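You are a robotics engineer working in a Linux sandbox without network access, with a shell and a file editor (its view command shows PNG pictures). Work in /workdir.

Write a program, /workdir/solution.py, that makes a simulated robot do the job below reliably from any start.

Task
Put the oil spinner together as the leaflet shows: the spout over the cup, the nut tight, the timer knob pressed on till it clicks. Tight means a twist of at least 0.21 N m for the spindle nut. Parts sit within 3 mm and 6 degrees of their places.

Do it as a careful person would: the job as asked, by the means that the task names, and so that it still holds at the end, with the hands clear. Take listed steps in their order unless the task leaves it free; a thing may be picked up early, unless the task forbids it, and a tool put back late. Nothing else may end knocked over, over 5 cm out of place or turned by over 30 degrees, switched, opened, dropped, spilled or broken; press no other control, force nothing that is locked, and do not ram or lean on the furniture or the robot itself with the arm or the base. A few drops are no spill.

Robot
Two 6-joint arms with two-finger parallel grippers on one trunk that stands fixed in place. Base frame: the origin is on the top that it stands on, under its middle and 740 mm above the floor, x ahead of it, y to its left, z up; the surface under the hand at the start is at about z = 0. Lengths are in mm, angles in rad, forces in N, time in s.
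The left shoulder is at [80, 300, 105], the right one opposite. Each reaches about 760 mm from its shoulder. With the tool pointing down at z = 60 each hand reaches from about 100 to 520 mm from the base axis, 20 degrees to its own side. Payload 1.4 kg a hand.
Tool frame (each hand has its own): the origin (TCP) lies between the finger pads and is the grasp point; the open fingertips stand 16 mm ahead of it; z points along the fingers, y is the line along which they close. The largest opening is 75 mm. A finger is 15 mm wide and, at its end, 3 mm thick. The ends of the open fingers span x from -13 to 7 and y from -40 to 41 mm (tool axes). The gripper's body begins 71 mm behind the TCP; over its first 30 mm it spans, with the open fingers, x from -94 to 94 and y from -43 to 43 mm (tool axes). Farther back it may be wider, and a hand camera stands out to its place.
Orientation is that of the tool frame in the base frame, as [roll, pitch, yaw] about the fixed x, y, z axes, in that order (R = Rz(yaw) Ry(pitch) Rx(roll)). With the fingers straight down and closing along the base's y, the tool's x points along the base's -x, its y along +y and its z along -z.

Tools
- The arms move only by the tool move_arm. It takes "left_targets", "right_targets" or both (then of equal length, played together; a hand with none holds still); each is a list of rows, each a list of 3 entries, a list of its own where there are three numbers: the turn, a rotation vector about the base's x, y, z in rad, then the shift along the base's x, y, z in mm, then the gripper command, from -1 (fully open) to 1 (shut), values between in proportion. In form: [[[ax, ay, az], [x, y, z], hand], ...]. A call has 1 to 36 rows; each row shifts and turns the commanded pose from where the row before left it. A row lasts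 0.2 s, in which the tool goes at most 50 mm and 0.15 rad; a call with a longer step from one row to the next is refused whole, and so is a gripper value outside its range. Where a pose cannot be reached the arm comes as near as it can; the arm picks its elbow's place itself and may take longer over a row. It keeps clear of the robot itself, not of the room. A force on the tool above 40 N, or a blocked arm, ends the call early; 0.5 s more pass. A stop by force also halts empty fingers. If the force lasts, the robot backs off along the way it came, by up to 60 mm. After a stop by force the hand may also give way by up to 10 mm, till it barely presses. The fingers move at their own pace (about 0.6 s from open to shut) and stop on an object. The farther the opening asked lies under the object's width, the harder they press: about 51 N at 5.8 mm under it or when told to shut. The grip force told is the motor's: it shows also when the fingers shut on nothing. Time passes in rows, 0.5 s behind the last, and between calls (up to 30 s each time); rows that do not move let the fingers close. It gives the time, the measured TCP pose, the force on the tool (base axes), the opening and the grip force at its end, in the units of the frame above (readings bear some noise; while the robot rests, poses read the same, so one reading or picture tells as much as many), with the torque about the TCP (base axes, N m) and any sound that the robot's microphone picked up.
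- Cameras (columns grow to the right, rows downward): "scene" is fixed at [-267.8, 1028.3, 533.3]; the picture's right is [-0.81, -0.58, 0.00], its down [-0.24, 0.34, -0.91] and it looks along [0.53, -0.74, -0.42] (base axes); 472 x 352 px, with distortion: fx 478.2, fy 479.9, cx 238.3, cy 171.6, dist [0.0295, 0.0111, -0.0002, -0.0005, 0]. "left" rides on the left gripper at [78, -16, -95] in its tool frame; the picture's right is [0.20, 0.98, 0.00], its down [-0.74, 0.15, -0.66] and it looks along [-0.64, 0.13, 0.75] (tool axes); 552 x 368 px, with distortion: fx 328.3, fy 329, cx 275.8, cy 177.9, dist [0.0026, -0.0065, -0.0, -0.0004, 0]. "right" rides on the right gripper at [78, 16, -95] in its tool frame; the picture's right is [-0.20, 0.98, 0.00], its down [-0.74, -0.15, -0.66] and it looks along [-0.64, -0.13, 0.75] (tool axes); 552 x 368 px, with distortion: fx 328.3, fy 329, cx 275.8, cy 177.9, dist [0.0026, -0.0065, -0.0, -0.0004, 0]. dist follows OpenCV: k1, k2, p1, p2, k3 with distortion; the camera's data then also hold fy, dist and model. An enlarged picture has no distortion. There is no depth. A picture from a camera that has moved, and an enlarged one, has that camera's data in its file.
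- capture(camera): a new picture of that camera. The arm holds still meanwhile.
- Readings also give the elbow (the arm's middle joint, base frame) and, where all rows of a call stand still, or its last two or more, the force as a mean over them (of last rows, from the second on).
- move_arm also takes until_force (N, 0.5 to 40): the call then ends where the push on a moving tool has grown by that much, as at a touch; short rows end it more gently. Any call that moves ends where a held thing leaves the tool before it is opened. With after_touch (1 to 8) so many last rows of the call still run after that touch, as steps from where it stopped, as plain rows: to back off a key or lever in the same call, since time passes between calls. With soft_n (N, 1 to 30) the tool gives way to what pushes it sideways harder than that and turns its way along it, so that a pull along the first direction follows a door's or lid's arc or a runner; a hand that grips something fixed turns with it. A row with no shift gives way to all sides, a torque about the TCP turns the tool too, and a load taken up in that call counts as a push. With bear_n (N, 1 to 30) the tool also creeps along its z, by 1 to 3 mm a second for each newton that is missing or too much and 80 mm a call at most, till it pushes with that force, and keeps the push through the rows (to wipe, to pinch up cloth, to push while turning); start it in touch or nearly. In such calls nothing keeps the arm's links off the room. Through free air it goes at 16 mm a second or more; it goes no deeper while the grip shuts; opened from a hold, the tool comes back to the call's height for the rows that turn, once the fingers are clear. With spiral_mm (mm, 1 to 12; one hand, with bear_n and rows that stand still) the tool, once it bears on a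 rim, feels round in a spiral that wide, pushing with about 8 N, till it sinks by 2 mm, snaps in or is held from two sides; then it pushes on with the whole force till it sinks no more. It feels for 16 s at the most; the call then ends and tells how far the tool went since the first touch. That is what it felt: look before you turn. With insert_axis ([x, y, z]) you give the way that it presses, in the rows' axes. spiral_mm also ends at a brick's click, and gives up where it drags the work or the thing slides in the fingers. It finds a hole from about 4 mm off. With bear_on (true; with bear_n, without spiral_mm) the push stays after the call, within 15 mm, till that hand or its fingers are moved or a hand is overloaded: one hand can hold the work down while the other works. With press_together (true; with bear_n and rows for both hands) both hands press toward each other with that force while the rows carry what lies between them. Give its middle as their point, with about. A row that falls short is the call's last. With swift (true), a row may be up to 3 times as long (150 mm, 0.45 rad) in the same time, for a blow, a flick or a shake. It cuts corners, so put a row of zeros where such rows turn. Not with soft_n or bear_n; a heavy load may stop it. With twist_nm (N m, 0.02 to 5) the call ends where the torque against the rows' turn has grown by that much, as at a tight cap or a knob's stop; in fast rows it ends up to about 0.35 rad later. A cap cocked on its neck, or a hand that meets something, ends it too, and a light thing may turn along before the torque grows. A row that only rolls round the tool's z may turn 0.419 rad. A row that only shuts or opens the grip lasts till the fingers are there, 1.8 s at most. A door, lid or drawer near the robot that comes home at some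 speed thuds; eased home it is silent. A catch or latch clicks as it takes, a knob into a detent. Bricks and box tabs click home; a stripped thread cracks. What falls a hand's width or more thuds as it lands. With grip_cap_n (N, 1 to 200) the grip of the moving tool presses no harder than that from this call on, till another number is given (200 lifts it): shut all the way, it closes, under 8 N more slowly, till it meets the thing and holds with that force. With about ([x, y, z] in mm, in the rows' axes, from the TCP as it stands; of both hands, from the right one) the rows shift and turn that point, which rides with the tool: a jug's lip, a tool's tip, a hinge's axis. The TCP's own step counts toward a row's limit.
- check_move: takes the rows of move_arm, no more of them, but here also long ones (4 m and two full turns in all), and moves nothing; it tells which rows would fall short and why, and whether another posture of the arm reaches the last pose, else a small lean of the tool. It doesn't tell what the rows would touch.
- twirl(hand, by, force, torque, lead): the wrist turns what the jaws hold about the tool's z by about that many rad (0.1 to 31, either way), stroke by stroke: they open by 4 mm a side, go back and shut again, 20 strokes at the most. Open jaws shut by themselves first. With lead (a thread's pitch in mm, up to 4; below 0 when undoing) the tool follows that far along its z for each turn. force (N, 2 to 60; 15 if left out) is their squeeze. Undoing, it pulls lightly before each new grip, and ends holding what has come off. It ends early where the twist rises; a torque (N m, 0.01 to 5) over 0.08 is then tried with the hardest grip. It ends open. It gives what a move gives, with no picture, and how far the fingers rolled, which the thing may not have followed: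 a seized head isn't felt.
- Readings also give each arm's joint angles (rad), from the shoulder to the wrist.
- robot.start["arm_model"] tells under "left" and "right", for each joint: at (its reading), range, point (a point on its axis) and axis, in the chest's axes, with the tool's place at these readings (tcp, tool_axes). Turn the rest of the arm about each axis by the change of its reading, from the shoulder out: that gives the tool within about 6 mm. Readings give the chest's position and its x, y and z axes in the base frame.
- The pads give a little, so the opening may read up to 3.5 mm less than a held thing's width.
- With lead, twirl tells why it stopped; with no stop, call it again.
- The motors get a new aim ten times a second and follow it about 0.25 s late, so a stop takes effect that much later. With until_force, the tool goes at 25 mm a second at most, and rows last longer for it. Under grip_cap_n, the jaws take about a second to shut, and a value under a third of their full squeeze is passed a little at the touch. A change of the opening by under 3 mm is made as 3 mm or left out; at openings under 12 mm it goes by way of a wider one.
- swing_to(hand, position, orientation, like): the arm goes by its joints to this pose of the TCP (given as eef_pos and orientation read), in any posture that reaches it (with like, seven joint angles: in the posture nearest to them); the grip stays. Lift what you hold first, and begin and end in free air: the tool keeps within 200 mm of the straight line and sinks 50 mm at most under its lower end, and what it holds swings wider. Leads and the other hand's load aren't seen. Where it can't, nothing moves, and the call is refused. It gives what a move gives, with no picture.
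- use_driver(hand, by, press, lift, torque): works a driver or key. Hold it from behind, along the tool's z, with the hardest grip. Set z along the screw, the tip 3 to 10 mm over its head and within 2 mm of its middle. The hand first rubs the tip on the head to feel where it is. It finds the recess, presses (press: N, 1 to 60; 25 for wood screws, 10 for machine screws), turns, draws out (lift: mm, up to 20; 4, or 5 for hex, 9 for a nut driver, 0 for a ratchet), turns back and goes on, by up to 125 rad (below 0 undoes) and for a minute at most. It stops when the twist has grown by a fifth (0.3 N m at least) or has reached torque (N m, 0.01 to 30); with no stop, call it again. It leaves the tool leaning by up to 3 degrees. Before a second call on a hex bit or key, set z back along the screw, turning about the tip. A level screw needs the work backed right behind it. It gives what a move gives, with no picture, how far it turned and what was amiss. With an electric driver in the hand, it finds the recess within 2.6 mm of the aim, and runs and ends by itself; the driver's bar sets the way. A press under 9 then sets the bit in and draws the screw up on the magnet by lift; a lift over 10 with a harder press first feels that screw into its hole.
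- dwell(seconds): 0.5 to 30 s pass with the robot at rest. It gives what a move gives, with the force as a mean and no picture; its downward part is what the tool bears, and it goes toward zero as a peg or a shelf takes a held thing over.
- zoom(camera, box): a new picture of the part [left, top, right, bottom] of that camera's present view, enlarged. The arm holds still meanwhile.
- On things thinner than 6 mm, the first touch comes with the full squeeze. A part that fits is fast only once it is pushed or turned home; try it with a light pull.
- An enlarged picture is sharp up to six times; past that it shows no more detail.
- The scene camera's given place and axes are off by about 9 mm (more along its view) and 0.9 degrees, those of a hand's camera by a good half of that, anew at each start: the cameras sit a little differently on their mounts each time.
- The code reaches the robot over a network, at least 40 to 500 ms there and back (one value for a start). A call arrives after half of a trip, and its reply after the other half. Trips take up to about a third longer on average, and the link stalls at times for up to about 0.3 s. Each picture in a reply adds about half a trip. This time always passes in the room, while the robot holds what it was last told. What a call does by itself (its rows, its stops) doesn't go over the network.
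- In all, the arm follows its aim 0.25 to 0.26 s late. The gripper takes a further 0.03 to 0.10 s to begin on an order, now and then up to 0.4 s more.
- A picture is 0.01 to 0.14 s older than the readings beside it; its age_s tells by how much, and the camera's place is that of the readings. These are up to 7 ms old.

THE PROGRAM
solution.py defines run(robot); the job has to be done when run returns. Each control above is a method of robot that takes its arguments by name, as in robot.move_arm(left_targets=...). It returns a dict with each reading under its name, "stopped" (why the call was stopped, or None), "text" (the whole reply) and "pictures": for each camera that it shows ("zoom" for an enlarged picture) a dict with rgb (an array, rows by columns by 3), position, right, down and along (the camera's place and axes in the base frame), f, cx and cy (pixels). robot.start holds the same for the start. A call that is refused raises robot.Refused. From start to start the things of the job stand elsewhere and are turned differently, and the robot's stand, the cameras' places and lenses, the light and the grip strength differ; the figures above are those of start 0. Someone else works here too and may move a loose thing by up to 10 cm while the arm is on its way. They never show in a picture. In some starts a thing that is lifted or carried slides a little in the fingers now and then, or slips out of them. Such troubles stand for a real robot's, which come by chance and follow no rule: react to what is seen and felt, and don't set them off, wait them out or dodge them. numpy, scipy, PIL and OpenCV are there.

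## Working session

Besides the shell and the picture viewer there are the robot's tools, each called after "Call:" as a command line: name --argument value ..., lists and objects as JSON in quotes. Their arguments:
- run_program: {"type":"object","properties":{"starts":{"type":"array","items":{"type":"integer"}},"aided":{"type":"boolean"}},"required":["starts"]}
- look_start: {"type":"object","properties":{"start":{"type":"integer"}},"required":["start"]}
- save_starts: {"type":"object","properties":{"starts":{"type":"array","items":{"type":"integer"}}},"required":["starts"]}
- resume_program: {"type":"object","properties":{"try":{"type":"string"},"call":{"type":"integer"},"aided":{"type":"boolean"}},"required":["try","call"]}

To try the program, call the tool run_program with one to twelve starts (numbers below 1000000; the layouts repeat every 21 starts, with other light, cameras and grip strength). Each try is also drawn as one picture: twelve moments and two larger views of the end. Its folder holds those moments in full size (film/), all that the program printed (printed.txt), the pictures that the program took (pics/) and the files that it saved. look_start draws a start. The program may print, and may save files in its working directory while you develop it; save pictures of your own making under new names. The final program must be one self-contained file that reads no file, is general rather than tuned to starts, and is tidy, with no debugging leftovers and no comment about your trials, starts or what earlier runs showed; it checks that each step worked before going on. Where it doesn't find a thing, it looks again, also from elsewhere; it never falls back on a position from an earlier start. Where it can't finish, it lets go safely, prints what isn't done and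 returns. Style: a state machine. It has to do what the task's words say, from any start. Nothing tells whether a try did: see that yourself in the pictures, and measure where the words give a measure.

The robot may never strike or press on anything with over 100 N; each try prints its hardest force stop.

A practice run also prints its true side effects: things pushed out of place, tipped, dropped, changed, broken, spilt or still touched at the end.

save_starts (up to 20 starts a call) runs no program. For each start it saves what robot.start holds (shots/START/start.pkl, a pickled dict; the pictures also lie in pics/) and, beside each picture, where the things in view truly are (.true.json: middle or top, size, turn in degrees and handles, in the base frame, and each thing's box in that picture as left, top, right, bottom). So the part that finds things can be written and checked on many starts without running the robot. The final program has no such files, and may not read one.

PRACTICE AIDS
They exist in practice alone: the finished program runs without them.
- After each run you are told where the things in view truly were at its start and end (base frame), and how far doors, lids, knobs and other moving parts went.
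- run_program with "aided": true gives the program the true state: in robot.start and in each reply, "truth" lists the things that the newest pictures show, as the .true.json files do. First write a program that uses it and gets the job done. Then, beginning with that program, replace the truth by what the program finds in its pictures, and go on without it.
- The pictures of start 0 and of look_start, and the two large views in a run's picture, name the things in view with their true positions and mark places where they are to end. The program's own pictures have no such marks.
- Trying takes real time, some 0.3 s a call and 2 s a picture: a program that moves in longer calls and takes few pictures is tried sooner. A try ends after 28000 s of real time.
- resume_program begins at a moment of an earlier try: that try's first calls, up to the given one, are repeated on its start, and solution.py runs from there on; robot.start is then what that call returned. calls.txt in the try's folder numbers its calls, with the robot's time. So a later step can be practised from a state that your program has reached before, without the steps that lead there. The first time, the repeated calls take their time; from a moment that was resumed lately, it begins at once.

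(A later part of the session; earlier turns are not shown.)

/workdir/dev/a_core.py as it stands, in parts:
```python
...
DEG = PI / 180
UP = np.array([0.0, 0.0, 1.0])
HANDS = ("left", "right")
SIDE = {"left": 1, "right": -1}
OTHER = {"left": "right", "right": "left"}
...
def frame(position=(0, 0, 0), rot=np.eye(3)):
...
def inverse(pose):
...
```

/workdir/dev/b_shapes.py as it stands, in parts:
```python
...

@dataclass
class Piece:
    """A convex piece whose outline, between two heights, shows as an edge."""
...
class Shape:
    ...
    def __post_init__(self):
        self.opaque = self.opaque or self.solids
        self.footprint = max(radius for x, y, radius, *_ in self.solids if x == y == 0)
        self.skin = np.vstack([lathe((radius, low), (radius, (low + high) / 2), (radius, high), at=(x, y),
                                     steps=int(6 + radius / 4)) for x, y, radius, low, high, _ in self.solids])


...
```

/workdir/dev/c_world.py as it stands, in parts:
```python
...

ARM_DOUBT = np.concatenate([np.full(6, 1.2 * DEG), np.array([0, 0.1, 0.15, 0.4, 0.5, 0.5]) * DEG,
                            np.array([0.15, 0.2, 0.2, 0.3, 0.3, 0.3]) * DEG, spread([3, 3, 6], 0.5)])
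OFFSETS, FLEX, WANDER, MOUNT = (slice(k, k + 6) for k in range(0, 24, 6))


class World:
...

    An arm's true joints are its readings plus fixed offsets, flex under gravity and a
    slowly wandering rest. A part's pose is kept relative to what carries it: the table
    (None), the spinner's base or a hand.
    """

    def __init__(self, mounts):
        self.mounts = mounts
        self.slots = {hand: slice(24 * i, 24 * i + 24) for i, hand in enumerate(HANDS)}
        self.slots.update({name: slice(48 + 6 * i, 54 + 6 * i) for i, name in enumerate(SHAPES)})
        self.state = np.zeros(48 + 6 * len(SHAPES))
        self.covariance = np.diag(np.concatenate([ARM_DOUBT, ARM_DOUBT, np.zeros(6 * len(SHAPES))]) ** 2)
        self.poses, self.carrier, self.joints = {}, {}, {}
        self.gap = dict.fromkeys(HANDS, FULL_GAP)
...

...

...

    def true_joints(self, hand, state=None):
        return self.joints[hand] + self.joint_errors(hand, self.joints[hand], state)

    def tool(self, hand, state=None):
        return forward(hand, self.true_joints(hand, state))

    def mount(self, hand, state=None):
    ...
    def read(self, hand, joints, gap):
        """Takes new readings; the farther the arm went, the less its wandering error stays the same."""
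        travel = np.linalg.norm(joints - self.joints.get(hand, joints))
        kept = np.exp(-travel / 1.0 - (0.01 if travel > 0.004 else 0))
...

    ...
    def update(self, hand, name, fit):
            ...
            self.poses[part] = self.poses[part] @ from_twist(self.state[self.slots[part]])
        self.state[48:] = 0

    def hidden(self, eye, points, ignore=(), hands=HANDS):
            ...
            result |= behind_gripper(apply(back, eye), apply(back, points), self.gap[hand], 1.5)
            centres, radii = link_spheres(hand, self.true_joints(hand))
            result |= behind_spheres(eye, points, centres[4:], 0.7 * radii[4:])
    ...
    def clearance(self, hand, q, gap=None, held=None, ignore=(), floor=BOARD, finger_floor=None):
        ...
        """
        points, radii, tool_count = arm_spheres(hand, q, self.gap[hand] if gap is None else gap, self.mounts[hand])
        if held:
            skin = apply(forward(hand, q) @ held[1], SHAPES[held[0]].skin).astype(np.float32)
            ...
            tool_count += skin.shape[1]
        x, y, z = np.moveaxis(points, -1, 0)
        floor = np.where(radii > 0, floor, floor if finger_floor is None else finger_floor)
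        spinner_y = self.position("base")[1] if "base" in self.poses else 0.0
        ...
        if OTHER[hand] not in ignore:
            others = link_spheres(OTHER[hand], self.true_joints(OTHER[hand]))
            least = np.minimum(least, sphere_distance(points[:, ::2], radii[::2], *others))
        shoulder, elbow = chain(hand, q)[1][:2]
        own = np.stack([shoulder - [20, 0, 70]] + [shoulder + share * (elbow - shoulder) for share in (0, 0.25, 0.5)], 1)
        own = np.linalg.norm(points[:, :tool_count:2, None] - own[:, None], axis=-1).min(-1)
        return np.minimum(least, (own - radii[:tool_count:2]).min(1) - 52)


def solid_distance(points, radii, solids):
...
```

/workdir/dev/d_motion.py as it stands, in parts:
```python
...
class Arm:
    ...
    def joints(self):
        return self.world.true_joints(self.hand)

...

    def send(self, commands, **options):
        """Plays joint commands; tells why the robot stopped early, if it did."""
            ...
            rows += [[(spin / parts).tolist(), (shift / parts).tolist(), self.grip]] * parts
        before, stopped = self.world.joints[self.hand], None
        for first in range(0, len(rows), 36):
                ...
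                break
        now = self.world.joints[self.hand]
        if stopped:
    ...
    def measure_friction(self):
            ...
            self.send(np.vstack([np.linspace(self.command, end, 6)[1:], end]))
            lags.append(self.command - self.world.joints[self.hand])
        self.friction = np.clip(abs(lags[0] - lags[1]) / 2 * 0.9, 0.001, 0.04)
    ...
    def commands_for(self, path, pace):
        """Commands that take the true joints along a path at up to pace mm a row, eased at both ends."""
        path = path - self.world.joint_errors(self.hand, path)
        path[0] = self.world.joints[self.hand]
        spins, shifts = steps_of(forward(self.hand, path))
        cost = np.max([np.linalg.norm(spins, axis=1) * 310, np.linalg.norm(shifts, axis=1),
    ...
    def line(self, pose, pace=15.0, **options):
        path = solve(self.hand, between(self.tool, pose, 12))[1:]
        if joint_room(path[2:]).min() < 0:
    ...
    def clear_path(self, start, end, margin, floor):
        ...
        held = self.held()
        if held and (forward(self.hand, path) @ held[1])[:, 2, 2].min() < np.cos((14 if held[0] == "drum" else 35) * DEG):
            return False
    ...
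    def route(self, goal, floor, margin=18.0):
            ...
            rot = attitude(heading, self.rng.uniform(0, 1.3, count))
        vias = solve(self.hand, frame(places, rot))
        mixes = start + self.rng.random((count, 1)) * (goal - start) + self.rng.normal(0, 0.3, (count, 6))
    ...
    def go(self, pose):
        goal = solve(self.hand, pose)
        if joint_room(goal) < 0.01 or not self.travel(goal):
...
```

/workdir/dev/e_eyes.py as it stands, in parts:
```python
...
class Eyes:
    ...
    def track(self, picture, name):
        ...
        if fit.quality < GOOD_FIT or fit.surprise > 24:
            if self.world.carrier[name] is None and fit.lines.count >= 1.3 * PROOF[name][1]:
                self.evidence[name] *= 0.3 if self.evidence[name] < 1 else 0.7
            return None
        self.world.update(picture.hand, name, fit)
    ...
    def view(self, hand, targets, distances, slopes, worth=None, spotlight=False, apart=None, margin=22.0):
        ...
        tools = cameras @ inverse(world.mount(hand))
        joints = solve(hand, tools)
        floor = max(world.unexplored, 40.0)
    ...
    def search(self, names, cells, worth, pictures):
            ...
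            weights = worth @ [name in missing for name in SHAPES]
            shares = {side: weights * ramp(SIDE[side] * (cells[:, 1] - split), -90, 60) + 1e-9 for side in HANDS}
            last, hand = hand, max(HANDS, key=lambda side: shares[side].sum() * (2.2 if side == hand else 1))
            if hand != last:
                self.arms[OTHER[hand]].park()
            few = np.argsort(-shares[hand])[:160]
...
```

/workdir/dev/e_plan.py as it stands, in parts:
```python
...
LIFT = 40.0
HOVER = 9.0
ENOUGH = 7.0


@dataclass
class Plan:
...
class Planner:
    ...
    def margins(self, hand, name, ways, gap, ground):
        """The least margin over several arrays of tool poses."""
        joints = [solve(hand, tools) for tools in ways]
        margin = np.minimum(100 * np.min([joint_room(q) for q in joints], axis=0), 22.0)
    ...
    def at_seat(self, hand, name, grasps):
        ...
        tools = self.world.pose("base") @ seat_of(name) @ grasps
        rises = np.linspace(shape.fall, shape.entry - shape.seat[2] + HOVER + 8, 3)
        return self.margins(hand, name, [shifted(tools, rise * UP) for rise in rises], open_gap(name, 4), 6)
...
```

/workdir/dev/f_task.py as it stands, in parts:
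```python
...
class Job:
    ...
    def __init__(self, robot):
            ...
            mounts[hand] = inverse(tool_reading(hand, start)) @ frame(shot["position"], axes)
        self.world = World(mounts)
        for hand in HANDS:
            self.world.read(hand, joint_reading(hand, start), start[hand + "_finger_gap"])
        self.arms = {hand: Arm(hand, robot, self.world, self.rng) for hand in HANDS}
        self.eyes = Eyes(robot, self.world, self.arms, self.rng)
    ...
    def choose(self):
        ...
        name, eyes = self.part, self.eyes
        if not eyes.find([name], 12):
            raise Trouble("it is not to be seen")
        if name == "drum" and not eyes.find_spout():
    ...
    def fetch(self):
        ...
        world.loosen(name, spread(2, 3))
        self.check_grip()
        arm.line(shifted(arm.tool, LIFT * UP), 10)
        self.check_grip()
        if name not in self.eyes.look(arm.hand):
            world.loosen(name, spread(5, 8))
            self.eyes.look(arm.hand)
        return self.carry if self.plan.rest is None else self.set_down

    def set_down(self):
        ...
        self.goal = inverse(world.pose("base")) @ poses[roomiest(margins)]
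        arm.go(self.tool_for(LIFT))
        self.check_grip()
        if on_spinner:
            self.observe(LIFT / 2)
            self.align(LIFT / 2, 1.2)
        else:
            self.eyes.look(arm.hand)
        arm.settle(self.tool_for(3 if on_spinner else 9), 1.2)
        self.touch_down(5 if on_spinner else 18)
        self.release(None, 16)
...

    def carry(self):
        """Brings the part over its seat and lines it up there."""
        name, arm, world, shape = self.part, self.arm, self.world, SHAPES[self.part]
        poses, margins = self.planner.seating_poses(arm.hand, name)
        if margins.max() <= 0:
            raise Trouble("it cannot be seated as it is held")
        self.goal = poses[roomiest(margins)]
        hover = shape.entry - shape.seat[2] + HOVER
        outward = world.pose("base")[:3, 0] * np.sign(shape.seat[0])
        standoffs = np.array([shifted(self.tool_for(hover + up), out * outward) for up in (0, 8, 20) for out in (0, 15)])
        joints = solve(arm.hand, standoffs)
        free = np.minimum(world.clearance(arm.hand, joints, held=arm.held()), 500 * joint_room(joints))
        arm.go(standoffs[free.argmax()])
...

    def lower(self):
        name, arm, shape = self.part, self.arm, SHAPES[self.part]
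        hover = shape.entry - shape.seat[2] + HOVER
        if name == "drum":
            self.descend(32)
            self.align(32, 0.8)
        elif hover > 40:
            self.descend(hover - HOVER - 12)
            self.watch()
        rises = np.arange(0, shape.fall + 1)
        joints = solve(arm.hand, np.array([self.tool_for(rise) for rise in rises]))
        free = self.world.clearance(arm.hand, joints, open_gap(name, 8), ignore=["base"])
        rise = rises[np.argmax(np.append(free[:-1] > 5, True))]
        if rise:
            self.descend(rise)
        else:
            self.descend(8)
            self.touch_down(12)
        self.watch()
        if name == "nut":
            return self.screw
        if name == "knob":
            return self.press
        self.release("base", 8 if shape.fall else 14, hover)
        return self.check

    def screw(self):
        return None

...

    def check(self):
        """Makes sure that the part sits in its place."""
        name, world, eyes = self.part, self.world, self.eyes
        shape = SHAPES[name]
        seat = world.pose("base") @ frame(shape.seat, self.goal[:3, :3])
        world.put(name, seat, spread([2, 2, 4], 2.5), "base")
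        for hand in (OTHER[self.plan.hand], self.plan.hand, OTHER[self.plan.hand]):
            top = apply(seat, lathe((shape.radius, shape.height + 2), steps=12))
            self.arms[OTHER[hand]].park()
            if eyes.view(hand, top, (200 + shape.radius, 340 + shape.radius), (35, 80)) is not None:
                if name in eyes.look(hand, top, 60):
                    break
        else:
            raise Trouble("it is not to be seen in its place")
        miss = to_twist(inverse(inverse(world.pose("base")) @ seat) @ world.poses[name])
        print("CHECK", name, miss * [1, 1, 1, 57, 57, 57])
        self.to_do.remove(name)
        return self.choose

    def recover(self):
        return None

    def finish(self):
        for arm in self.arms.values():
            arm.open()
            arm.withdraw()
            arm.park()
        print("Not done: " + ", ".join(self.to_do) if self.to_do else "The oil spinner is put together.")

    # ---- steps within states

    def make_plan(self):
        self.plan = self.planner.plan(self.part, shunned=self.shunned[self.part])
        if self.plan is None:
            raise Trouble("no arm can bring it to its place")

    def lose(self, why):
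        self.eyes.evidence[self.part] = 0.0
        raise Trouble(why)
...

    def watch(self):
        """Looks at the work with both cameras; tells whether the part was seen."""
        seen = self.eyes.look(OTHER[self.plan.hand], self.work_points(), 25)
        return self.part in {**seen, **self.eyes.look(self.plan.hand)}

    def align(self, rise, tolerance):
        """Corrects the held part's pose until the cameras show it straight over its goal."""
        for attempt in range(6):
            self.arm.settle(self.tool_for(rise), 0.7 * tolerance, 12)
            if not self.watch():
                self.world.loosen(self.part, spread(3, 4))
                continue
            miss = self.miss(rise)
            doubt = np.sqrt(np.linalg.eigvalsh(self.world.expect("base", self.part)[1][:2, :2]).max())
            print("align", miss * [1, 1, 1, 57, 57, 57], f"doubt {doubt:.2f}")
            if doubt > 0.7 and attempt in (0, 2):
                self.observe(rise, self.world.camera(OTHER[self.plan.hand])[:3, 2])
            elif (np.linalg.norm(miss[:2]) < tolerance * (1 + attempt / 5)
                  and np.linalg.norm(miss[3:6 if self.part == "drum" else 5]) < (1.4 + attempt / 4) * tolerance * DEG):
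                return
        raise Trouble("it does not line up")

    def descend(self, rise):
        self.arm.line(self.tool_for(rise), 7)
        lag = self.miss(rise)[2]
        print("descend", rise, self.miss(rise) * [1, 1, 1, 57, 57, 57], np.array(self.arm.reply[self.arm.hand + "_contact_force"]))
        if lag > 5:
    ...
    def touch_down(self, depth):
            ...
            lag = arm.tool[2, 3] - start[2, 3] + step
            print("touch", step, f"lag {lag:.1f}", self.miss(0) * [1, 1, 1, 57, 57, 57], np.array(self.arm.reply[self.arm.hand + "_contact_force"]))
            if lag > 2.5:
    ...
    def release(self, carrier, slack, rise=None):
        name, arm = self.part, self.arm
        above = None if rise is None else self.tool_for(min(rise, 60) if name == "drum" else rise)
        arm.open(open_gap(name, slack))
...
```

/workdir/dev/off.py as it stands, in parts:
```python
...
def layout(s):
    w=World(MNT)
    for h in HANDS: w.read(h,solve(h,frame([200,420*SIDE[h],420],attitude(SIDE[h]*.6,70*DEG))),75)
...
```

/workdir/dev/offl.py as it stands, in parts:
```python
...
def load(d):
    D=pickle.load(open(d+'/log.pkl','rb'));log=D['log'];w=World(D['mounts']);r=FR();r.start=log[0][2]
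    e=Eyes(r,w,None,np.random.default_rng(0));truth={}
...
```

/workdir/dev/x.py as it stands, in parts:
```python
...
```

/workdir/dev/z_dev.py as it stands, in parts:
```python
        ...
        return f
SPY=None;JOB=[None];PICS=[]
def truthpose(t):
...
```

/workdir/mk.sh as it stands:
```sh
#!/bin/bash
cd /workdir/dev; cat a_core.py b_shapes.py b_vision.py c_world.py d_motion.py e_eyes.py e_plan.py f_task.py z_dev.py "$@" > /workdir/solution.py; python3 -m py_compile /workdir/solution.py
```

```bash
cd /workdir/dev; mkdir -p old; cp *.py old/; python3 - <<'E'
import re
def sub(f,a,b,n=1):
    s=open(f).read(); assert s.count(a)>=1,(f,a); 
    if n==1: assert s.count(a)==1,(f,a,s.count(a))
    open(f,'w').write(s.replace(a,b))
f='c_world.py'
sub(f,'''ARM_DOUBT = np.concatenate([np.full(6, 1.2 * DEG), np.array([0, 0.1, 0.15, 0.4, 0.5, 0.5]) * DEG,
                            np.array([0.15, 0.2, 0.2, 0.3, 0.3, 0.3]) * DEG, spread([3, 3, 6], 0.5)])
OFFSETS, FLEX, WANDER, MOUNT = (slice(k, k + 6) for k in range(0, 24, 6))
''','''ARM_DOUBT = np.concatenate([np.array([0.6, 0.8, 0.8, 3.0, 1.6, 2.4]) * DEG, np.array([0, 0.1, 0.15, 0.3, 0.4, 0.4]) * DEG,
                            np.array([0.12, 0.15, 0.15, 0.25, 0.25, 0.25]) * DEG, spread([3, 3, 6], 0.5),
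                            spread(2.5, [0.4, 0.8, 0.1])])
OFFSETS, FLEX, WANDER, MOUNT, STAND = (slice(k, k + 6) for k in range(0, 30, 6))
''')
sub(f,'''    An arm's true joints are its readings plus fixed offsets, flex under gravity and a
    slowly wandering rest. A part's pose is kept relative to what carries it: the table
    (None), the spinner's base or a hand.
    """

    def __init__(self, mounts):
        self.mounts = mounts
        self.slots = {hand: slice(24 * i, 24 * i + 24) for i, hand in enumerate(HANDS)}
        self.slots.update({name: slice(48 + 6 * i, 54 + 6 * i) for i, name in enumerate(SHAPES)})
        self.state = np.zeros(48 + 6 * len(SHAPES))
''','''    An arm's true joints are its readings plus fixed offsets, flex under gravity and a
    slowly wandering rest; the arm as a whole also stands a little off. A part's pose is
    kept relative to what carries it: the table (None), the spinner's base or a hand.
    """

    def __init__(self, mounts, joints):
        self.mounts, self.joints, self.first_joints = mounts, dict(joints), joints
        self.slots = {hand: slice(30 * i, 30 * i + 30) for i, hand in enumerate(HANDS)}
        self.slots.update({name: slice(60 + 6 * i, 66 + 6 * i) for i, name in enumerate(SHAPES)})
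        self.state = np.zeros(60 + 6 * len(SHAPES))
''')
sub(f,"self.poses, self.carrier, self.joints = {}, {}, {}","self.poses, self.carrier = {}, {}")
sub(f,'''    def true_joints(self, hand, state=None):
        return self.joints[hand] + self.joint_errors(hand, self.joints[hand], state)

    def tool(self, hand, state=None):
        return forward(hand, self.true_joints(hand, state))
''','''    def stand(self, hand, state=None):
        """How the whole arm is displaced. In its first posture the TCP is about where it reads."""
        arm, first = (self.state if state is None else state)[..., self.slots[hand]], self.first_joints[hand]
        offset = forward(hand, first + arm[..., OFFSETS])[..., :3, 3]
        return frame(forward(hand, first)[:3, 3]) @ from_twist(arm[..., STAND]) @ frame(-offset)

    def forward(self, hand, q, state=None):
        """The tool's true pose at some joint readings."""
        return self.stand(hand, state) @ forward(hand, q + self.joint_errors(hand, q, state))

    def solve(self, hand, pose):
        """The joint readings at which the tool truly has some pose(s)."""
        q = solve(hand, inverse(self.stand(hand)) @ pose)
        return q - self.joint_errors(hand, q - self.state[self.slots[hand]][OFFSETS])

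    def tool(self, hand, state=None):
        return self.forward(hand, self.joints[hand], state)

    def links(self, hand):
        centres, radii = link_spheres(hand, self.joints[hand] + self.joint_errors(hand, self.joints[hand]))
        return apply(self.stand(hand), centres), radii
''')
sub(f,"travel = np.linalg.norm(joints - self.joints.get(hand, joints))","travel = np.linalg.norm(joints - self.joints[hand])")
sub(f,"self.state[48:] = 0","self.state[60:] = 0")
sub(f,"centres, radii = link_spheres(hand, self.true_joints(hand))","centres, radii = self.links(hand)")
sub(f,'''        points, radii, tool_count = arm_spheres(hand, q, self.gap[hand] if gap is None else gap, self.mounts[hand])
''','''        q = q + self.joint_errors(hand, q)
        points, radii, tool_count = arm_spheres(hand, q, self.gap[hand] if gap is None else gap, self.mounts[hand])
''')
sub(f,'''        x, y, z = np.moveaxis(points, -1, 0)
        floor = np.where''','''        shoulder, elbow = chain(hand, q)[1][:2]
        own = np.stack([shoulder - [20, 0, 70]] + [shoulder + share * (elbow - shoulder) for share in (0, 0.25, 0.5)], 1)
        own = np.linalg.norm(points[:, :tool_count:2, None] - own[:, None], axis=-1).min(-1)
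        points = apply(self.stand(hand), points)
        x, y, z = np.moveaxis(points, -1, 0)
        floor = np.where''')
sub(f,'''            others = link_spheres(OTHER[hand], self.true_joints(OTHER[hand]))
            least = np.minimum(least, sphere_distance(points[:, ::2], radii[::2], *others))
        shoulder, elbow = chain(hand, q)[1][:2]
        own = np.stack([shoulder - [20, 0, 70]] + [shoulder + share * (elbow - shoulder) for share in (0, 0.25, 0.5)], 1)
        own = np.linalg.norm(points[:, :tool_count:2, None] - own[:, None], axis=-1).min(-1)
''','''            least = np.minimum(least, sphere_distance(points[:, ::2], radii[::2], *self.links(OTHER[hand])))
''')
f='d_motion.py'
sub(f,"return self.world.true_joints(self.hand)","return self.world.joints[self.hand]")
sub(f,'''    def send(self''','''    def solve(self, pose):
        return self.world.solve(self.hand, pose)

    def send(self''')
sub(f,'''        """Commands that take the true joints along a path at up to pace mm a row, eased at both ends."""
        path = path - self.world.joint_errors(self.hand, path)
        path[0] = self.world.joints[self.hand]
''','''        """Commands that take the joints along a path at up to pace mm a row, eased at both ends."""
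''')
s=open(f).read()
s=s.replace("solve(self.hand, between","self.solve(between").replace("vias = solve(self.hand, frame","vias = self.solve(frame").replace("goal = solve(self.hand, pose)","goal = self.solve(pose)").replace("(forward(self.hand, path) @ held[1])","(self.world.forward(self.hand, path) @ held[1])")
s=s.replace("before, stopped = self.world.joints[self.hand], None","before, stopped = self.joints, None").replace("now = self.world.joints[self.hand]","now = self.joints").replace("self.command - self.world.joints[self.hand]","self.command - self.joints")
open(f,'w').write(s)
sub('e_eyes.py',"joints = solve(hand, tools)","joints = arm.solve(tools)")
sub('e_plan.py',"joints = [solve(hand, tools) for","joints = [self.world.solve(hand, tools) for")
f='f_task.py'
sub(f,'''        self.world = World(mounts)
        for hand in HANDS:
            self.world.read(hand, joint_reading(hand, start), start[hand + "_finger_gap"])
''','''        self.world = World(mounts, {hand: joint_reading(hand, start) for hand in HANDS})
''')
s=open(f).read()
s=s.replace("joints = solve(arm.hand, ","joints = arm.solve(")
open(f,'w').write(s)
sub('off.py',"w=World(MNT)","w=World(MNT,{h:np.array([0,.44,1.33,1.38,0,0]) for h in HANDS})")
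sub('offl.py',"w=World(D['mounts'])","w=World(D['mounts'],{h:joint_reading(h,log[0][2]) for h in HANDS})")
E
grep -n "solve(\|forward(" c_world.py d_motion.py e_*.py f_task.py; cat t8.py; cat ../runs/012_start8/log.txt | tail -75
```

```text
c_world.py:46:        offset = forward(hand, first + arm[..., OFFSETS])[..., :3, 3]
c_world.py:47:        return frame(forward(hand, first)[:3, 3]) @ from_twist(arm[..., STAND]) @ frame(-offset)
c_world.py:49:    def forward(self, hand, q, state=None):
c_world.py:51:        return self.stand(hand, state) @ forward(hand, q + self.joint_errors(hand, q, state))
c_world.py:53:    def solve(self, hand, pose):
c_world.py:55:        q = solve(hand, inverse(self.stand(hand)) @ pose)
c_world.py:59:        return self.forward(hand, self.joints[hand], state)
c_world.py:171:            skin = apply(forward(hand, q) @ held[1], SHAPES[held[0]].skin).astype(np.float32)
d_motion.py:40:        self.home = solve(hand, frame([230, 370 * SIDE[hand], 420], attitude(0.4 * SIDE[hand], 72 * DEG)))
d_motion.py:54:    def solve(self, pose):
d_motion.py:55:        return self.world.solve(self.hand, pose)
d_motion.py:59:        poses = forward(self.hand, np.vstack([self.command, commands]))
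d_motion.py:103:        spins, shifts = steps_of(forward(self.hand, path))
d_motion.py:125:        path = self.solve(between(self.tool, pose, 12))[1:]
d_motion.py:160:        if held and (self.world.forward(self.hand, path) @ held[1])[:, 2, 2].min() < np.cos((14 if held[0] == "drum" else 35) * DEG):
d_motion.py:184:        vias = self.solve(frame(places, rot))
d_motion.py:217:            paths = [self.solve(between(tool, shifted(tool, shift), 7)) for shift in shifts]
d_motion.py:226:        goal = self.solve(pose)
e_eyes.py:240:        joints = arm.solve(tools)
e_plan.py:60:        joints = [self.world.solve(hand, tools) for tools in ways]
f_task.py:55:            arm.follow(solve(hand, np.array([frame([*tool[:2, 3], z], attitude(heading, lean * DEG))
f_task.py:164:        joints = arm.solve(standoffs)
f_task.py:184:        joints = arm.solve(np.array([self.tool_for(rise) for rise in rises]))
# replay the EKF with spotting
from offl import *
for d in sorted(glob.glob('../runs/01[01]_start*'))[int(sys.argv[1])::2]:
    D,w,e,T,pics=load(d);out=d[-7:];nf=0
    for n,(c,k,r) in enumerate(D['log']):
        if c in('start','move_arm'):
            for h in HANDS: w.read(h,joint_reading(h,r),r[h+'_finger_gap'])
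        if c=='start':
            for h in HANDS: e.calibrate_mount(e.blank[h])
        if c=='capture':
            pic=Picture(k['camera'],r['pictures'][k['camera']]);e.calibrate_mount(pic)
            fits=e.track_all(pic);out+=f'\n  #{n}{pic.hand[0]} '+' '.join(f'{a}(q{f.quality:.1f} s{f.surprise:.0f})' for a,f in fits.items())
            f,h=e.spot(pic,[a for a in SHAPES if a not in w.poses] if 'base' in w.poses else ['base']);out+=f' NEW {f}'*bool(f)+f' hints {[(a,round(float(b),1)) for a,b,_ in h]}'*bool(h)
            if 'drum' in w.poses and not e.spout_found and ('drum' in fits or 'drum' in f):
                ok=e.spot_spout(pic,w.expect(pic.hand,'drum')[0])
                if ok: out+=f' SPOUT {wrap(yaw_of(w.pose("drum"))-yaw_of(truthpose(T["drum"])))/DEG:.0f}'
    if len(sys.argv)<3: out=out.split('\n')[0]+' '+' '.join(l[l.index('SPOUT'):] for l in out.split('\n') if 'SPOUT' in l)
    print(out+'\n   '+' '.join(f'{a}{(w.position(a)-truthpose(T[a])[:3,3]).round().astype(int)}' if a in w.poses else a+'?' for a in SHAPES if a in T),flush=True)
  #51l cup q0.74 s5 n110 6/9  err [-32.8   5.1   1.1] tilt 0.3/0
gap 55.0 11.5
gap 55.0 11.2
  #58l cup q0.85 s0 n96 8/10  err [-32.    4.4   1. ] tilt 0.5/1
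== carry cup #58 t135
gap 55.0 10.9
  #60l base q0.15 s2 n105 0/-/4/-/1/-/0/0 REJ 
  #60l cup q0.74 s0 n94 7/8  err [-22.2  13.1  -5. ] tilt 1.8/1
  #62r base q0.02 s0 n37 0/-/-/-/-/-/1/0 REJ 
  #62r cup q0.52 s3 n57 4/9  err [-20.   13.3  -4.2] tilt 1.2/1
  #63l base q0.15 s0 n105 0/-/3/-/2/-/0/0 REJ 
  #63l cup q0.75 s0 n97 7/9  err [-19.7  13.6  -3.9] tilt 1.4/1
  #68r base q0.03 s0 n37 0/-/-/-/-/-/0/0 REJ 
  #68r cup q0.50 s2 n59 4/8  err [-20.7  13.8  -4.5] tilt 1.0/1
  #69l base q0.16 s4 n99 0/-/4/-/3/-/0/0 REJ 
  #69l cup q0.75 s0 n96 7/8  err [-20.6  13.2  -4.2] tilt 0.9/1
align [ 1.2 -3.5  0.4 -0.6 -0.1  0.9] doubt 1.81
  #71r base q0.01 s0 n35 0/-/-/-/-/-/0/0 REJ 
  #71r cup q0.40 s0 n63 5/0 REJ 
  #72l base q0.16 s2 n97 0/-/4/-/3/-/0/0 REJ 
  #72l cup q0.75 s0 n95 7/8  err [-19.4  14.2  -4. ] tilt 0.8/1
  #77r base q0.04 s4 n39 0/-/-/-/-/-/2/0 REJ 
  #77r cup q0.39 s2 n64 5/0 REJ 
  #78l base q0.17 s0 n94 0/-/3/-/5/-/0/0 REJ 
  #78l cup q0.74 s0 n95 7/8  err [-20.4  13.   -3.1] tilt 0.3/0
align [ 0.5  2.3  0.4  0.4  0.1 -0.2] doubt 1.87
  #83r base q0.01 s0 n36 0/-/-/-/-/-/0/0 REJ 
  #83r cup q0.40 s1 n64 5/0 REJ 
  #84l base q0.17 s0 n96 0/-/3/-/5/-/1/0 REJ 
  #84l cup q0.73 s0 n95 7/8  err [-20.3  13.7  -4.2] tilt 0.5/1
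align [-0.2  3.6  1.3  0.7  0.2 -0.2] doubt 1.90
  #86r base q0.09 s5 n43 1/-/-/-/-/-/0/0 REJ 
  #86r cup q0.49 s1 n63 4/7  err [-21.4  13.7  -4.3] tilt 0.4/1
  #87l base q0.18 s0 n96 0/-/3/-/6/-/0/0 REJ 
  #87l cup q0.73 s0 n96 7/8  err [-21.5  13.6  -4.2] tilt 0.4/1
  #92r base q0.01 s1 n43 0/-/-/-/-/-/0/0 REJ 
  #92r cup q0.49 s1 n62 4/7  err [-21.5  12.9  -3.6] tilt 0.5/1
  #93l base q0.18 s1 n94 0/-/3/-/6/-/0/0 REJ 
  #93l cup q0.72 s0 n96 7/8  err [-21.2  13.2  -3.5] tilt 0.7/1
align [ 0.4  3.6  1.   0.8  0.3 -0.5] doubt 1.76
  #98r base q0.03 s1 n42 0/-/-/-/-/-/0/0 REJ 
  #98r cup q0.49 s1 n64 4/7  err [-21.5  13.1  -4.1] tilt 0.2/0
  #99l base q0.20 s2 n82 0/-/5/-/6/-/0/0 REJ 
  #99l cup q0.74 s0 n96 7/8  err [-21.2  13.4  -4.1] tilt 0.2/0
align [0.2 2.4 0.4 0.2 0.1 0.1] doubt 1.75
  #104r base q0.02 s1 n42 0/-/-/-/-/-/0/0 REJ 
  #104r cup q0.47 s1 n64 4/6  err [-20.8  13.7  -3. ] tilt 0.1/0
  #105l base q0.20 s4 n80 0/-/6/-/5/-/0/0 REJ 
  #105l cup q0.74 s0 n96 7/8  err [-20.8  13.8  -3. ] tilt 0.1/0
align [-0.1  1.8  1.5  0.2 -0.1  0.3] doubt 1.73
cup: it does not line up
== recover cup #105 t194
== finish cup #105 t194
Traceback (most recent call last):
  File "solution.py", line 1929, in run
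    job=JOB[0]=Job(SPY);MAIN(job)
                        ~~~~^^^^^
  File "solution.py", line 1937, in MAIN
    def MAIN(job): job.run()
                   ~~~~~~~^^
  File "solution.py", line 1581, in run
    self.finish()
    ~~~~~~~~~~~^^
  File "solution.py", line 1918, in g
    p=self.plan;print(f'== {name} {self.part} #{SPY.n} t{SPY.t:.0f}'+(f' {p.hand} lean {np.arctan2(-p.grasp[2,0],-p.grasp[2,2])/DEG:.0f} m{p.margin:.0f} rest {None if p.rest is None else p.rest[:3,3]}' if name=='fetch' else ''));return f(self)
                                                                                                                                                                                                                                            ~^^^^^^
  File "solution.py", line 1769, in finish
    arm.park()
    ~~~~~~~~^^
  File "solution.py", line 1026, in park
    raise Trouble(f"the {self.hand} arm finds no way back")
<run_path>.Trouble: the left arm finds no way back
real 172s (robot 150) cpu 23 calls 108 pics 39
left arm [20.8 -2.2 10.5 33.5 18.8 50.   0.   1.   0.5  3.1  3.4 -0.1]
right arm [ 22.4  -7.5   4.9 -36.1   7.9 -12.5   0.    0.8   1.6  -1.5  -2.   -0.1]
```

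```bash
cd /workdir/dev; export OMP_NUM_THREADS=1 OPENBLAS_NUM_THREADS=1; cat > t8.py <<'E'
# replay the EKF with spotting
from offl import *
for d in sorted(glob.glob('../runs/01[01]_start*'))[int(sys.argv[1])::2]:
    D,w,e,T,pics=load(d);out=d[-7:];nf=0
    for n,(c,k,r) in enumerate(D['log']):
        if c in('start','move_arm'):
            for h in HANDS: w.read(h,joint_reading(h,r),r[h+'_finger_gap'])
        if c=='start':
            for h in HANDS: e.calibrate_mount(e.blank[h])
        if c=='capture':
            pic=Picture(k['camera'],r['pictures'][k['camera']]);e.calibrate_mount(pic)
            fits=e.track_all(pic);out+=f'\n  #{n}{pic.hand[0]} '+' '.join(f'{a}(q{f.quality:.1f} s{f.surprise:.0f})' for a,f in fits.items())
            h=e.spot(pic,[a for a in SHAPES if not e.sure(a)] if 'base' in w.poses else ['base']);out+=f' hints {[(a,round(float(b),1)) for a,b,_ in h]}'*bool(h)
    if len(sys.argv)<3: out=out.split('\n')[0]
    print(out+'   '+' '.join(f'{a}{(w.position(a)-truthpose(T[a])[:3,3]).round().astype(int)}' if a in w.poses else a+'?' for a in SHAPES if a in T),flush=True)
E
(timeout 500 python3 t8.py 0 > /tmp/a0 2>&1 & timeout 500 python3 t8.py 1 > /tmp/a1 2>&1; wait); cat /tmp/a0 /tmp/a1
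```

```text
_start0   base[-1  0  0] cup[ 2  5 -7] drum[ 4  2 -3] seal[ 3  1 -5] hub? basket[ 3 -2 -2] nut[ 1 -2 -2] lid[ 3 -2 -1] knob[4 0 2]
_start3   base[4 0 0] cup[-1  5 -5] drum[-1  3 -3] seal[-1  1 -3] hub[-1  3 -4] basket[ 1  0 -1] nut[ 0 -4  1] lid[ 4 -2 -2] knob?
start10   base[-2 -1  0] cup? drum[-1  0 -3] seal[-1 -2 -2] hub[-1  0 -6] basket[ 3 -1  1] nut[ 13 -11  20] lid[ 3 -3  1] knob[-2  0 -1]
_start2   base[2 3 0] cup[ 7  7 -4] drum[ 6  2 -2] seal[ 4  9 -6] hub[ 5  6 -6] basket[-2  3 -4] nut[-3  2 -4] lid[-2  2  0] knob[ 3  8 -4]
_start6   base? cup? drum? seal? hub? basket? nut? lid? knob?
_start8   base[0 3 0] cup[ 0  0 -2] drum[ 0 -1 -2] seal[ 0 -2 -2] hub[ -4  -6 -14] basket[-1 -2 -4] nut[ 1 -3 -5] lid[ 2 -1 -1] knob[-1 -2 -3]
start17   base[-1  1  0] cup[-2  4 -4] drum[-3 -4 -1] seal[-4  5 -4] hub[-3  4 -5] basket[-7  2 -3] nut[-10   0  -7] lid[-8 -1  0] knob?
_start1   base[0 6 0] cup[ 0  7 -5] drum[ 0  3 -3] seal[ 0  1 -4] hub[-3  3 -2] basket[ 2  1 -3] nut[ 2 -1 -6] lid[-1  1 -2] knob[0 3 3]
start13   base? cup? drum? seal? hub? basket? nut? lid? knob?
_start5   base[-1 -1  0] cup[-4 -1 -3] drum[-1  1 -2] seal[-2 -3  2] hub? basket[-2 -1 -2] nut[0 2 1] lid[-1 -1 -9] knob[-4 -2 -2]
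_start7   base[6 0 0] cup[ 0  3 -5] drum[ 0 -1 -2] seal[ 0 -1 -4] hub[ 1  0 -4] basket[ 2 -3 -2] nut[ 0 -3 -4] lid[ 4 -4  0] knob[ 1  0 -2]
```

```bash
cd /workdir/dev; cat > ed.py <<'E'
def sub(f,a,b,n=1):
    s=open(f).read(); assert s.count(a)>=1,(f,a)
    if n==1: assert s.count(a)==1,(f,a,s.count(a))
    open(f,'w').write(s.replace(a,b))
def method(f,name,new):
    """replace a method (4-space def) by new text"""
    import re
    s=open(f).read(); m=re.search(r'^    def '+name+r'\(.*?(?=^    (?:def |@|# ----)|^\S|\Z)',s,re.S|re.M); assert m,name
    tail=m.group(0)[len(m.group(0).rstrip('\n')):]
    open(f,'w').write(s[:m.start()]+new.strip('\n')+tail+s[m.end():])
E
python3 - <<'E'
from ed import *
f='f_task.py'
method(f,'carry','''
    def carry(self):
        """Brings the part over its seat and lines it up there."""
        name, arm, world, shape = self.part, self.arm, self.world, SHAPES[self.part]
        poses, margins = self.planner.seating_poses(arm.hand, name)
        if margins.max() <= 0:
            raise Trouble("it cannot be seated as it is held")
        self.goal = poses[roomiest(margins)]
        self.approach(shape.hover)
        self.align(shape.hover, 0.7)
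        return self.lower
''')
method(f,'lower','''
    def lower(self):
        """Lowers the part onto its seat, or as far down the spindle as the fingers reach."""
        name, arm, shape = self.part, self.arm, SHAPES[self.part]
        if name == "drum":
            self.descend(32)
            self.align(32, 0.8)
        elif shape.hover > 40:
            self.descend(shape.hover - HOVER - 12)
            self.watch()
        rises = np.arange(0, shape.fall + 1)
        joints = arm.solve(np.array([self.tool_for(rise) for rise in rises]))
        free = self.world.clearance(arm.hand, joints, open_gap(name, 8), ignore=["base"])
        rise = rises[np.argmax(np.append(free[:-1] > 5, True))]
        if rise:
            self.descend(rise)
        else:
            self.descend(shape.hover - HOVER if name in ("nut", "knob") else 8)
            self.touch_down(self.miss(0)[2] + 5)
        self.watch()
        LOG("lowered", self.miss(0) * DG)
        if name == "nut":
            return self.screw
        if name == "knob":
            return self.press
        self.release("base", 8 if shape.fall else 14, min(shape.hover, 60) if name == "drum" else shape.hover)
        return self.check
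''')
method(f,'check','''
    def check(self):
        """Makes sure that the part sits in its place."""
        name, world, eyes = self.part, self.world, self.eyes
        shape = SHAPES[name]
        seat = frame(shape.seat, self.goal[:3, :3])
        world.put(name, world.pose("base") @ seat, spread([2, 2, 4], 2.5), "base")
        top = apply(world.pose(name), lathe((shape.radius, shape.height + 2), steps=12))
        seen = False
        for hand in (self.plan.hand, OTHER[self.plan.hand], self.plan.hand):
            if hand != self.plan.hand or seen:
                self.arms[OTHER[hand]].park()
            if eyes.view(hand, top, (200 + shape.radius, 340 + shape.radius), (35, 80)) is not None:
                seen |= name in eyes.look(hand, top, 60)
            miss = to_twist(inverse(seat) @ world.poses[name])
            LOG("CHECK", name, seen, miss * DG)
            if seen and np.linalg.norm(miss[:3]) < 6 and np.linalg.norm(miss[3:6 if name == "drum" else 5]) < 4.5 * DEG:
                self.to_do.remove(name)
                return self.choose
        if not seen:
            world.hand_over(name, None)
            self.lose("it is not to be seen in its place")
        raise Trouble("it does not sit right")
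''')
method(f,'recover','''
    def recover(self):
        """After a trouble: tries again with a part that is still in the fingers, else frees the hands."""
        name, world = self.part, self.world
        held = world.carrier.get(name) in HANDS
        over_seat = held and np.linalg.norm((inverse(world.pose("base")) @ world.pose(name))[:2, 3] - SHAPES[name].seat[:2]) < 12
        if held and self.in_fingers():
            self.lift()
            if self.troubles[name] % 3 == 0:
                self.plan.rest = self.planner.resting_places(name)[0]
            return self.carry if self.plan.rest is None else self.set_down
        if held:
            world.hand_over(name, None)
            self.eyes.evidence[name] = 0.0
        for arm in self.arms.values():
            arm.open(min(arm.gap + 20, FULL_GAP))
            arm.withdraw()
        return self.check if over_seat else self.choose
''')
method(f,'finish','''
    def finish(self):
        """Takes the hands clear, and tells how things stand."""
        for arm in self.arms.values():
            try:
                arm.open(min(arm.gap + 20, FULL_GAP))
                arm.withdraw()
                arm.park()
            except (Trouble, self.robot.Refused) as trouble:
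                print(trouble)
        print("Not done: " + ", ".join(self.to_do) if self.to_do else "The oil spinner is put together.")
''')
method(f,'check_grip','''
    def in_fingers(self):
        LOG("gap", self.arm.gap, self.arm.reply[self.arm.hand + "_gripper_force"])
        if self.part == "drum":
            return self.arm.gap < 7 and self.eyes.sure("drum")
        return abs(self.arm.gap - SHAPES[self.part].grip_width + 1.5) < 6

    def check_grip(self):
        if not self.in_fingers():
            self.lose("it is not in the fingers")

    def lift(self):
        """Raises the held part off what it stands on, or off the spindle."""
        shape = SHAPES[self.part]
        away = (inverse(self.world.pose("base")) @ self.world.pose(self.part))[:3, 3] - shape.seat
        rise = shape.hover - away[2] if np.linalg.norm(away[:2]) < 12 else LIFT * (away[2] + shape.seat[2] < 70)
        if rise > 3:
            self.arm.line(shifted(self.arm.tool, rise * UP), 10)

    def approach(self, rise):
        """Brings the part to some height over its goal, once a camera has shown the spinner to be where it was."""
        arm, world = self.arm, self.world
        outward = world.pose("base")[:3, 0] * np.sign(round(self.goal[0, 3]))
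        for ups in ((70, 50, 30, 15, 0), (0, 8, 20))[int(self.goal[2, 3] + rise > SPINDLE_TOP):]:
            standoffs = np.array([shifted(self.tool_for(rise + up), out * outward) for up in ups for out in (0, 15)])
            joints = arm.solve(standoffs)
            free = np.minimum(world.clearance(arm.hand, joints, held=arm.held()), 500 * joint_room(joints))
            if not arm.travel(joints[free.clip(None, 20).argmax()]):
                self.arms[OTHER[arm.hand]].park()
                arm.go(standoffs[free.argmax()])
            self.check_grip()
            world.loosen(self.part, spread(1, 1.5))
            if "base" not in self.eyes.look(arm.hand):
                self.find_base()
        self.observe()

    def find_base(self):
        self.eyes.evidence["base"] = min(self.eyes.evidence["base"], 0.7)
        if not self.eyes.find(["base"], 10):
            raise Trouble("the spinner is not to be seen")
''')
method(f,'observe','''
    def observe(self, apart=None):
        """Sends the free hand to watch the work from the side."""
        size = SHAPES[self.part].footprint
        if apart is None:
            apart = self.world.position(self.part) - self.world.camera(self.plan.hand)[:3, 3]
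        self.eyes.view(OTHER[self.plan.hand], self.work_points(), (190 + 1.5 * size, 330 + 1.5 * size), (5, 45),
                       apart=apart / np.linalg.norm(apart), margin=30)
        self.watch()
''')
method(f,'watch','''
    def watch(self):
        """Looks at the work with both cameras; gives the names of what was seen."""
        return {*self.eyes.look(OTHER[self.plan.hand], self.work_points(), 25), *self.eyes.look(self.plan.hand)}
''')
method(f,'align','''
    def align(self, rise, tolerance):
        """Corrects the held part's pose until the cameras show it straight over its goal."""
        for attempt in range(6):
            self.arm.settle(self.tool_for(rise), 0.7 * tolerance, 12)
            seen = self.watch()
            if not self.eyes.sure("base"):
                raise Trouble("the spinner is no longer where it stood")
            if self.part not in seen:
                self.world.loosen(self.part, spread(3, 4))
                continue
            miss = self.miss(rise)
            doubt = np.sqrt(np.linalg.eigvalsh(self.world.expect("base", self.part)[1][:2, :2]).max())
            LOG("align", miss * DG, f"doubt {doubt:.2f}")
            if doubt > 0.7 and attempt in (0, 2):
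                self.observe(self.world.camera(OTHER[self.plan.hand])[:3, 2])
            elif (np.linalg.norm(miss[:2]) < tolerance * (1 + attempt / 5)
                  and np.linalg.norm(miss[3:6 if self.part == "drum" else 5]) < (1.4 + attempt / 4) * tolerance * DEG):
                return
        raise Trouble("it does not line up")
''')
sub(f,'''        print("descend", rise, self.miss(rise) * [1, 1, 1, 57, 57, 57], np.array(self.arm.reply[self.arm.hand + "_contact_force"]))''','''        LOG("descend", rise, self.miss(rise) * DG, FORCE(self.arm))''')
sub(f,'''            print("touch", step, f"lag {lag:.1f}", self.miss(0) * [1, 1, 1, 57, 57, 57], np.array(self.arm.reply[self.arm.hand + "_contact_force"]))''','''            LOG("touch", step, f"lag {lag:.1f}", self.miss(0) * DG, FORCE(self.arm))''')
sub(f,'''self.tool_for(min(rise, 60) if name == "drum" else rise)''','self.tool_for(rise)')
sub(f,'''        arm.go(self.tool_for(LIFT))
        self.check_grip()
        if on_spinner:
            self.observe(LIFT / 2)
            self.align(LIFT / 2, 1.2)
        else:
''','''        if on_spinner:
            self.approach(LIFT / 2)
            self.align(LIFT / 2, 1.2)
        else:
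            arm.go(self.tool_for(LIFT))
            self.check_grip()
''')
sub(f,'''        arm.line(shifted(arm.tool, LIFT * UP), 10)
        self.check_grip()
        if name not in self.eyes.look(arm.hand):
            world.loosen(name, spread(5, 8))
            self.eyes.look(arm.hand)
''','''        self.lift()
        self.check_grip()
        if name not in self.eyes.look(arm.hand):
            world.loosen(name, spread(5, 8))
            if name not in self.eyes.look(arm.hand) and name == "drum":
                self.lose("it did not come along")
''')
sub(f,'''        if not eyes.find([name], 12):
            raise Trouble("it is not to be seen")''','''        if not eyes.find(["base", name], 12):
            raise Trouble("it is not to be seen")''')
sub('b_shapes.py','''        self.opaque = self.opaque or self.solids
''','''        self.opaque = self.opaque or self.solids
        self.hover = self.entry - self.seat[2] + HOVER
''')
sub('b_shapes.py','''@dataclass
class Piece:''','''HOVER = 9.0


@dataclass
class Piece:''')
sub('e_plan.py','HOVER = 9.0\n','')
sub('e_plan.py','shape.entry - shape.seat[2] + HOVER + 8','shape.hover + 8')
f='e_eyes.py'
sub(f,'''            if self.world.carrier[name] is None and fit.lines.count >= 1.3 * PROOF[name][1]:
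                self.evidence[name] *= 0.3 if self.evidence[name] < 1 else 0.7
''','''            if self.world.carrier[name] is None and fit.lines.count >= 1.3 * PROOF[name][1]:
                self.evidence[name] *= 0.3 if self.evidence[name] < 1 or fit.quality < 0.22 else 0.7
''')
sub(f,'''            last, hand = hand, max(HANDS, key=lambda side: shares[side].sum() * (2.2 if side == hand else 1))
            if hand != last:
''','''            free = [side for side in HANDS if not world.held(side)]
            last, hand = hand, max(free, key=lambda side: shares[side].sum() * (2.2 if side == hand else 1))
            if hand != last and len(free) == 2:
''')
sub(f,"shares = {side: weights * ramp(SIDE[side] * (cells[:, 1] - split), -90, 60) + 1e-9 for side in HANDS}","shares = {side: weights * (0.02 + ramp(SIDE[side] * (cells[:, 1] - split), -90, 60)) + 1e-9 for side in HANDS}")
f='z_dev.py'
sub(f,"SPY=None;","""DG=np.array([1,1,1,57.3,57.3,57.3])
def LOG(*a): print(*a)
def FORCE(arm): return f"F{np.array(arm.reply[arm.hand+'_contact_force'])} T{np.array(arm.reply[arm.hand+'_ft_torque'])*100}"
def save_job(job,state):
    plain=lambda o,skip:{k:v for k,v in vars(o).items() if k not in skip}
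    d=dict(n=SPY.n,state=state,start=SPY.start,truth=SPY.truth,world=plain(job.world,()),arms={h:plain(a,('robot','world','rng')) for h,a in job.arms.items()},eyes=plain(job.eyes,('robot','world','arms','rng','blank')),job=plain(job,('robot','rng','world','arms','eyes','planner','plan')),plan=job.plan and vars(job.plan))
    for a in d['arms'].values(): a['reply']={k:v for k,v in a['reply'].items() if k!='pictures'}
    if SPY.n>30: pickle.dump(d,open(f'st{SPY.n:04d}_{state}.pkl','wb'))
def load_job(robot):
    import glob
    t=robot.start['time'];best=None
    for f in [g for r in RESUME for g in sorted(glob.glob(f'/workdir/runs/{r}.pkl'))]:
        d=pickle.load(open(f,'rb'));a=max(d['arms'].values(),key=lambda a:a['reply']['time'])['reply']
        e=abs(a['time']-t)*.1+sum(abs(np.array(a[h+'_eef_pos'])-robot.start[h+'_eef_pos']).sum() for h in HANDS) if 'left_eef_pos' in robot.start else abs(a['time']-t)
        if best is None or e<best[0]: best=(e,d,f)
    e,d,f=best;print('RESUME',f,e)
    SPY.start=d['start'];SPY.n=d['n'];SPY.truth=d['truth'];SPY.log=[SPY.log[0]]*(d['n']+1);job=Job(SPY)
    vars(job.world).update(d['world']);vars(job.eyes).update(d['eyes']);vars(job).update(d['job']);job.plan=d['plan'] and Plan(**d['plan'])
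    for h,a in job.arms.items(): vars(a).update(d['arms'][h])
    job.prepare=getattr(job,d['state']);return job
RESUME=[];SPY=None;""")
sub(f,"if name=='fetch' else ''));return f(self)","if name=='fetch' else ''));save_job(self,name);return f(self)")
sub(f,"job=JOB[0]=Job(SPY);MAIN(job)","job=JOB[0]=load_job(robot) if RESUME else Job(SPY);MAIN(job)")
sub(f,"        job=JOB[0]","        job=JOB[0]")
E
echo "LIMIT=1200" > x.py; cd ..; ./mk.sh x.py
```

```text
(no output)
```

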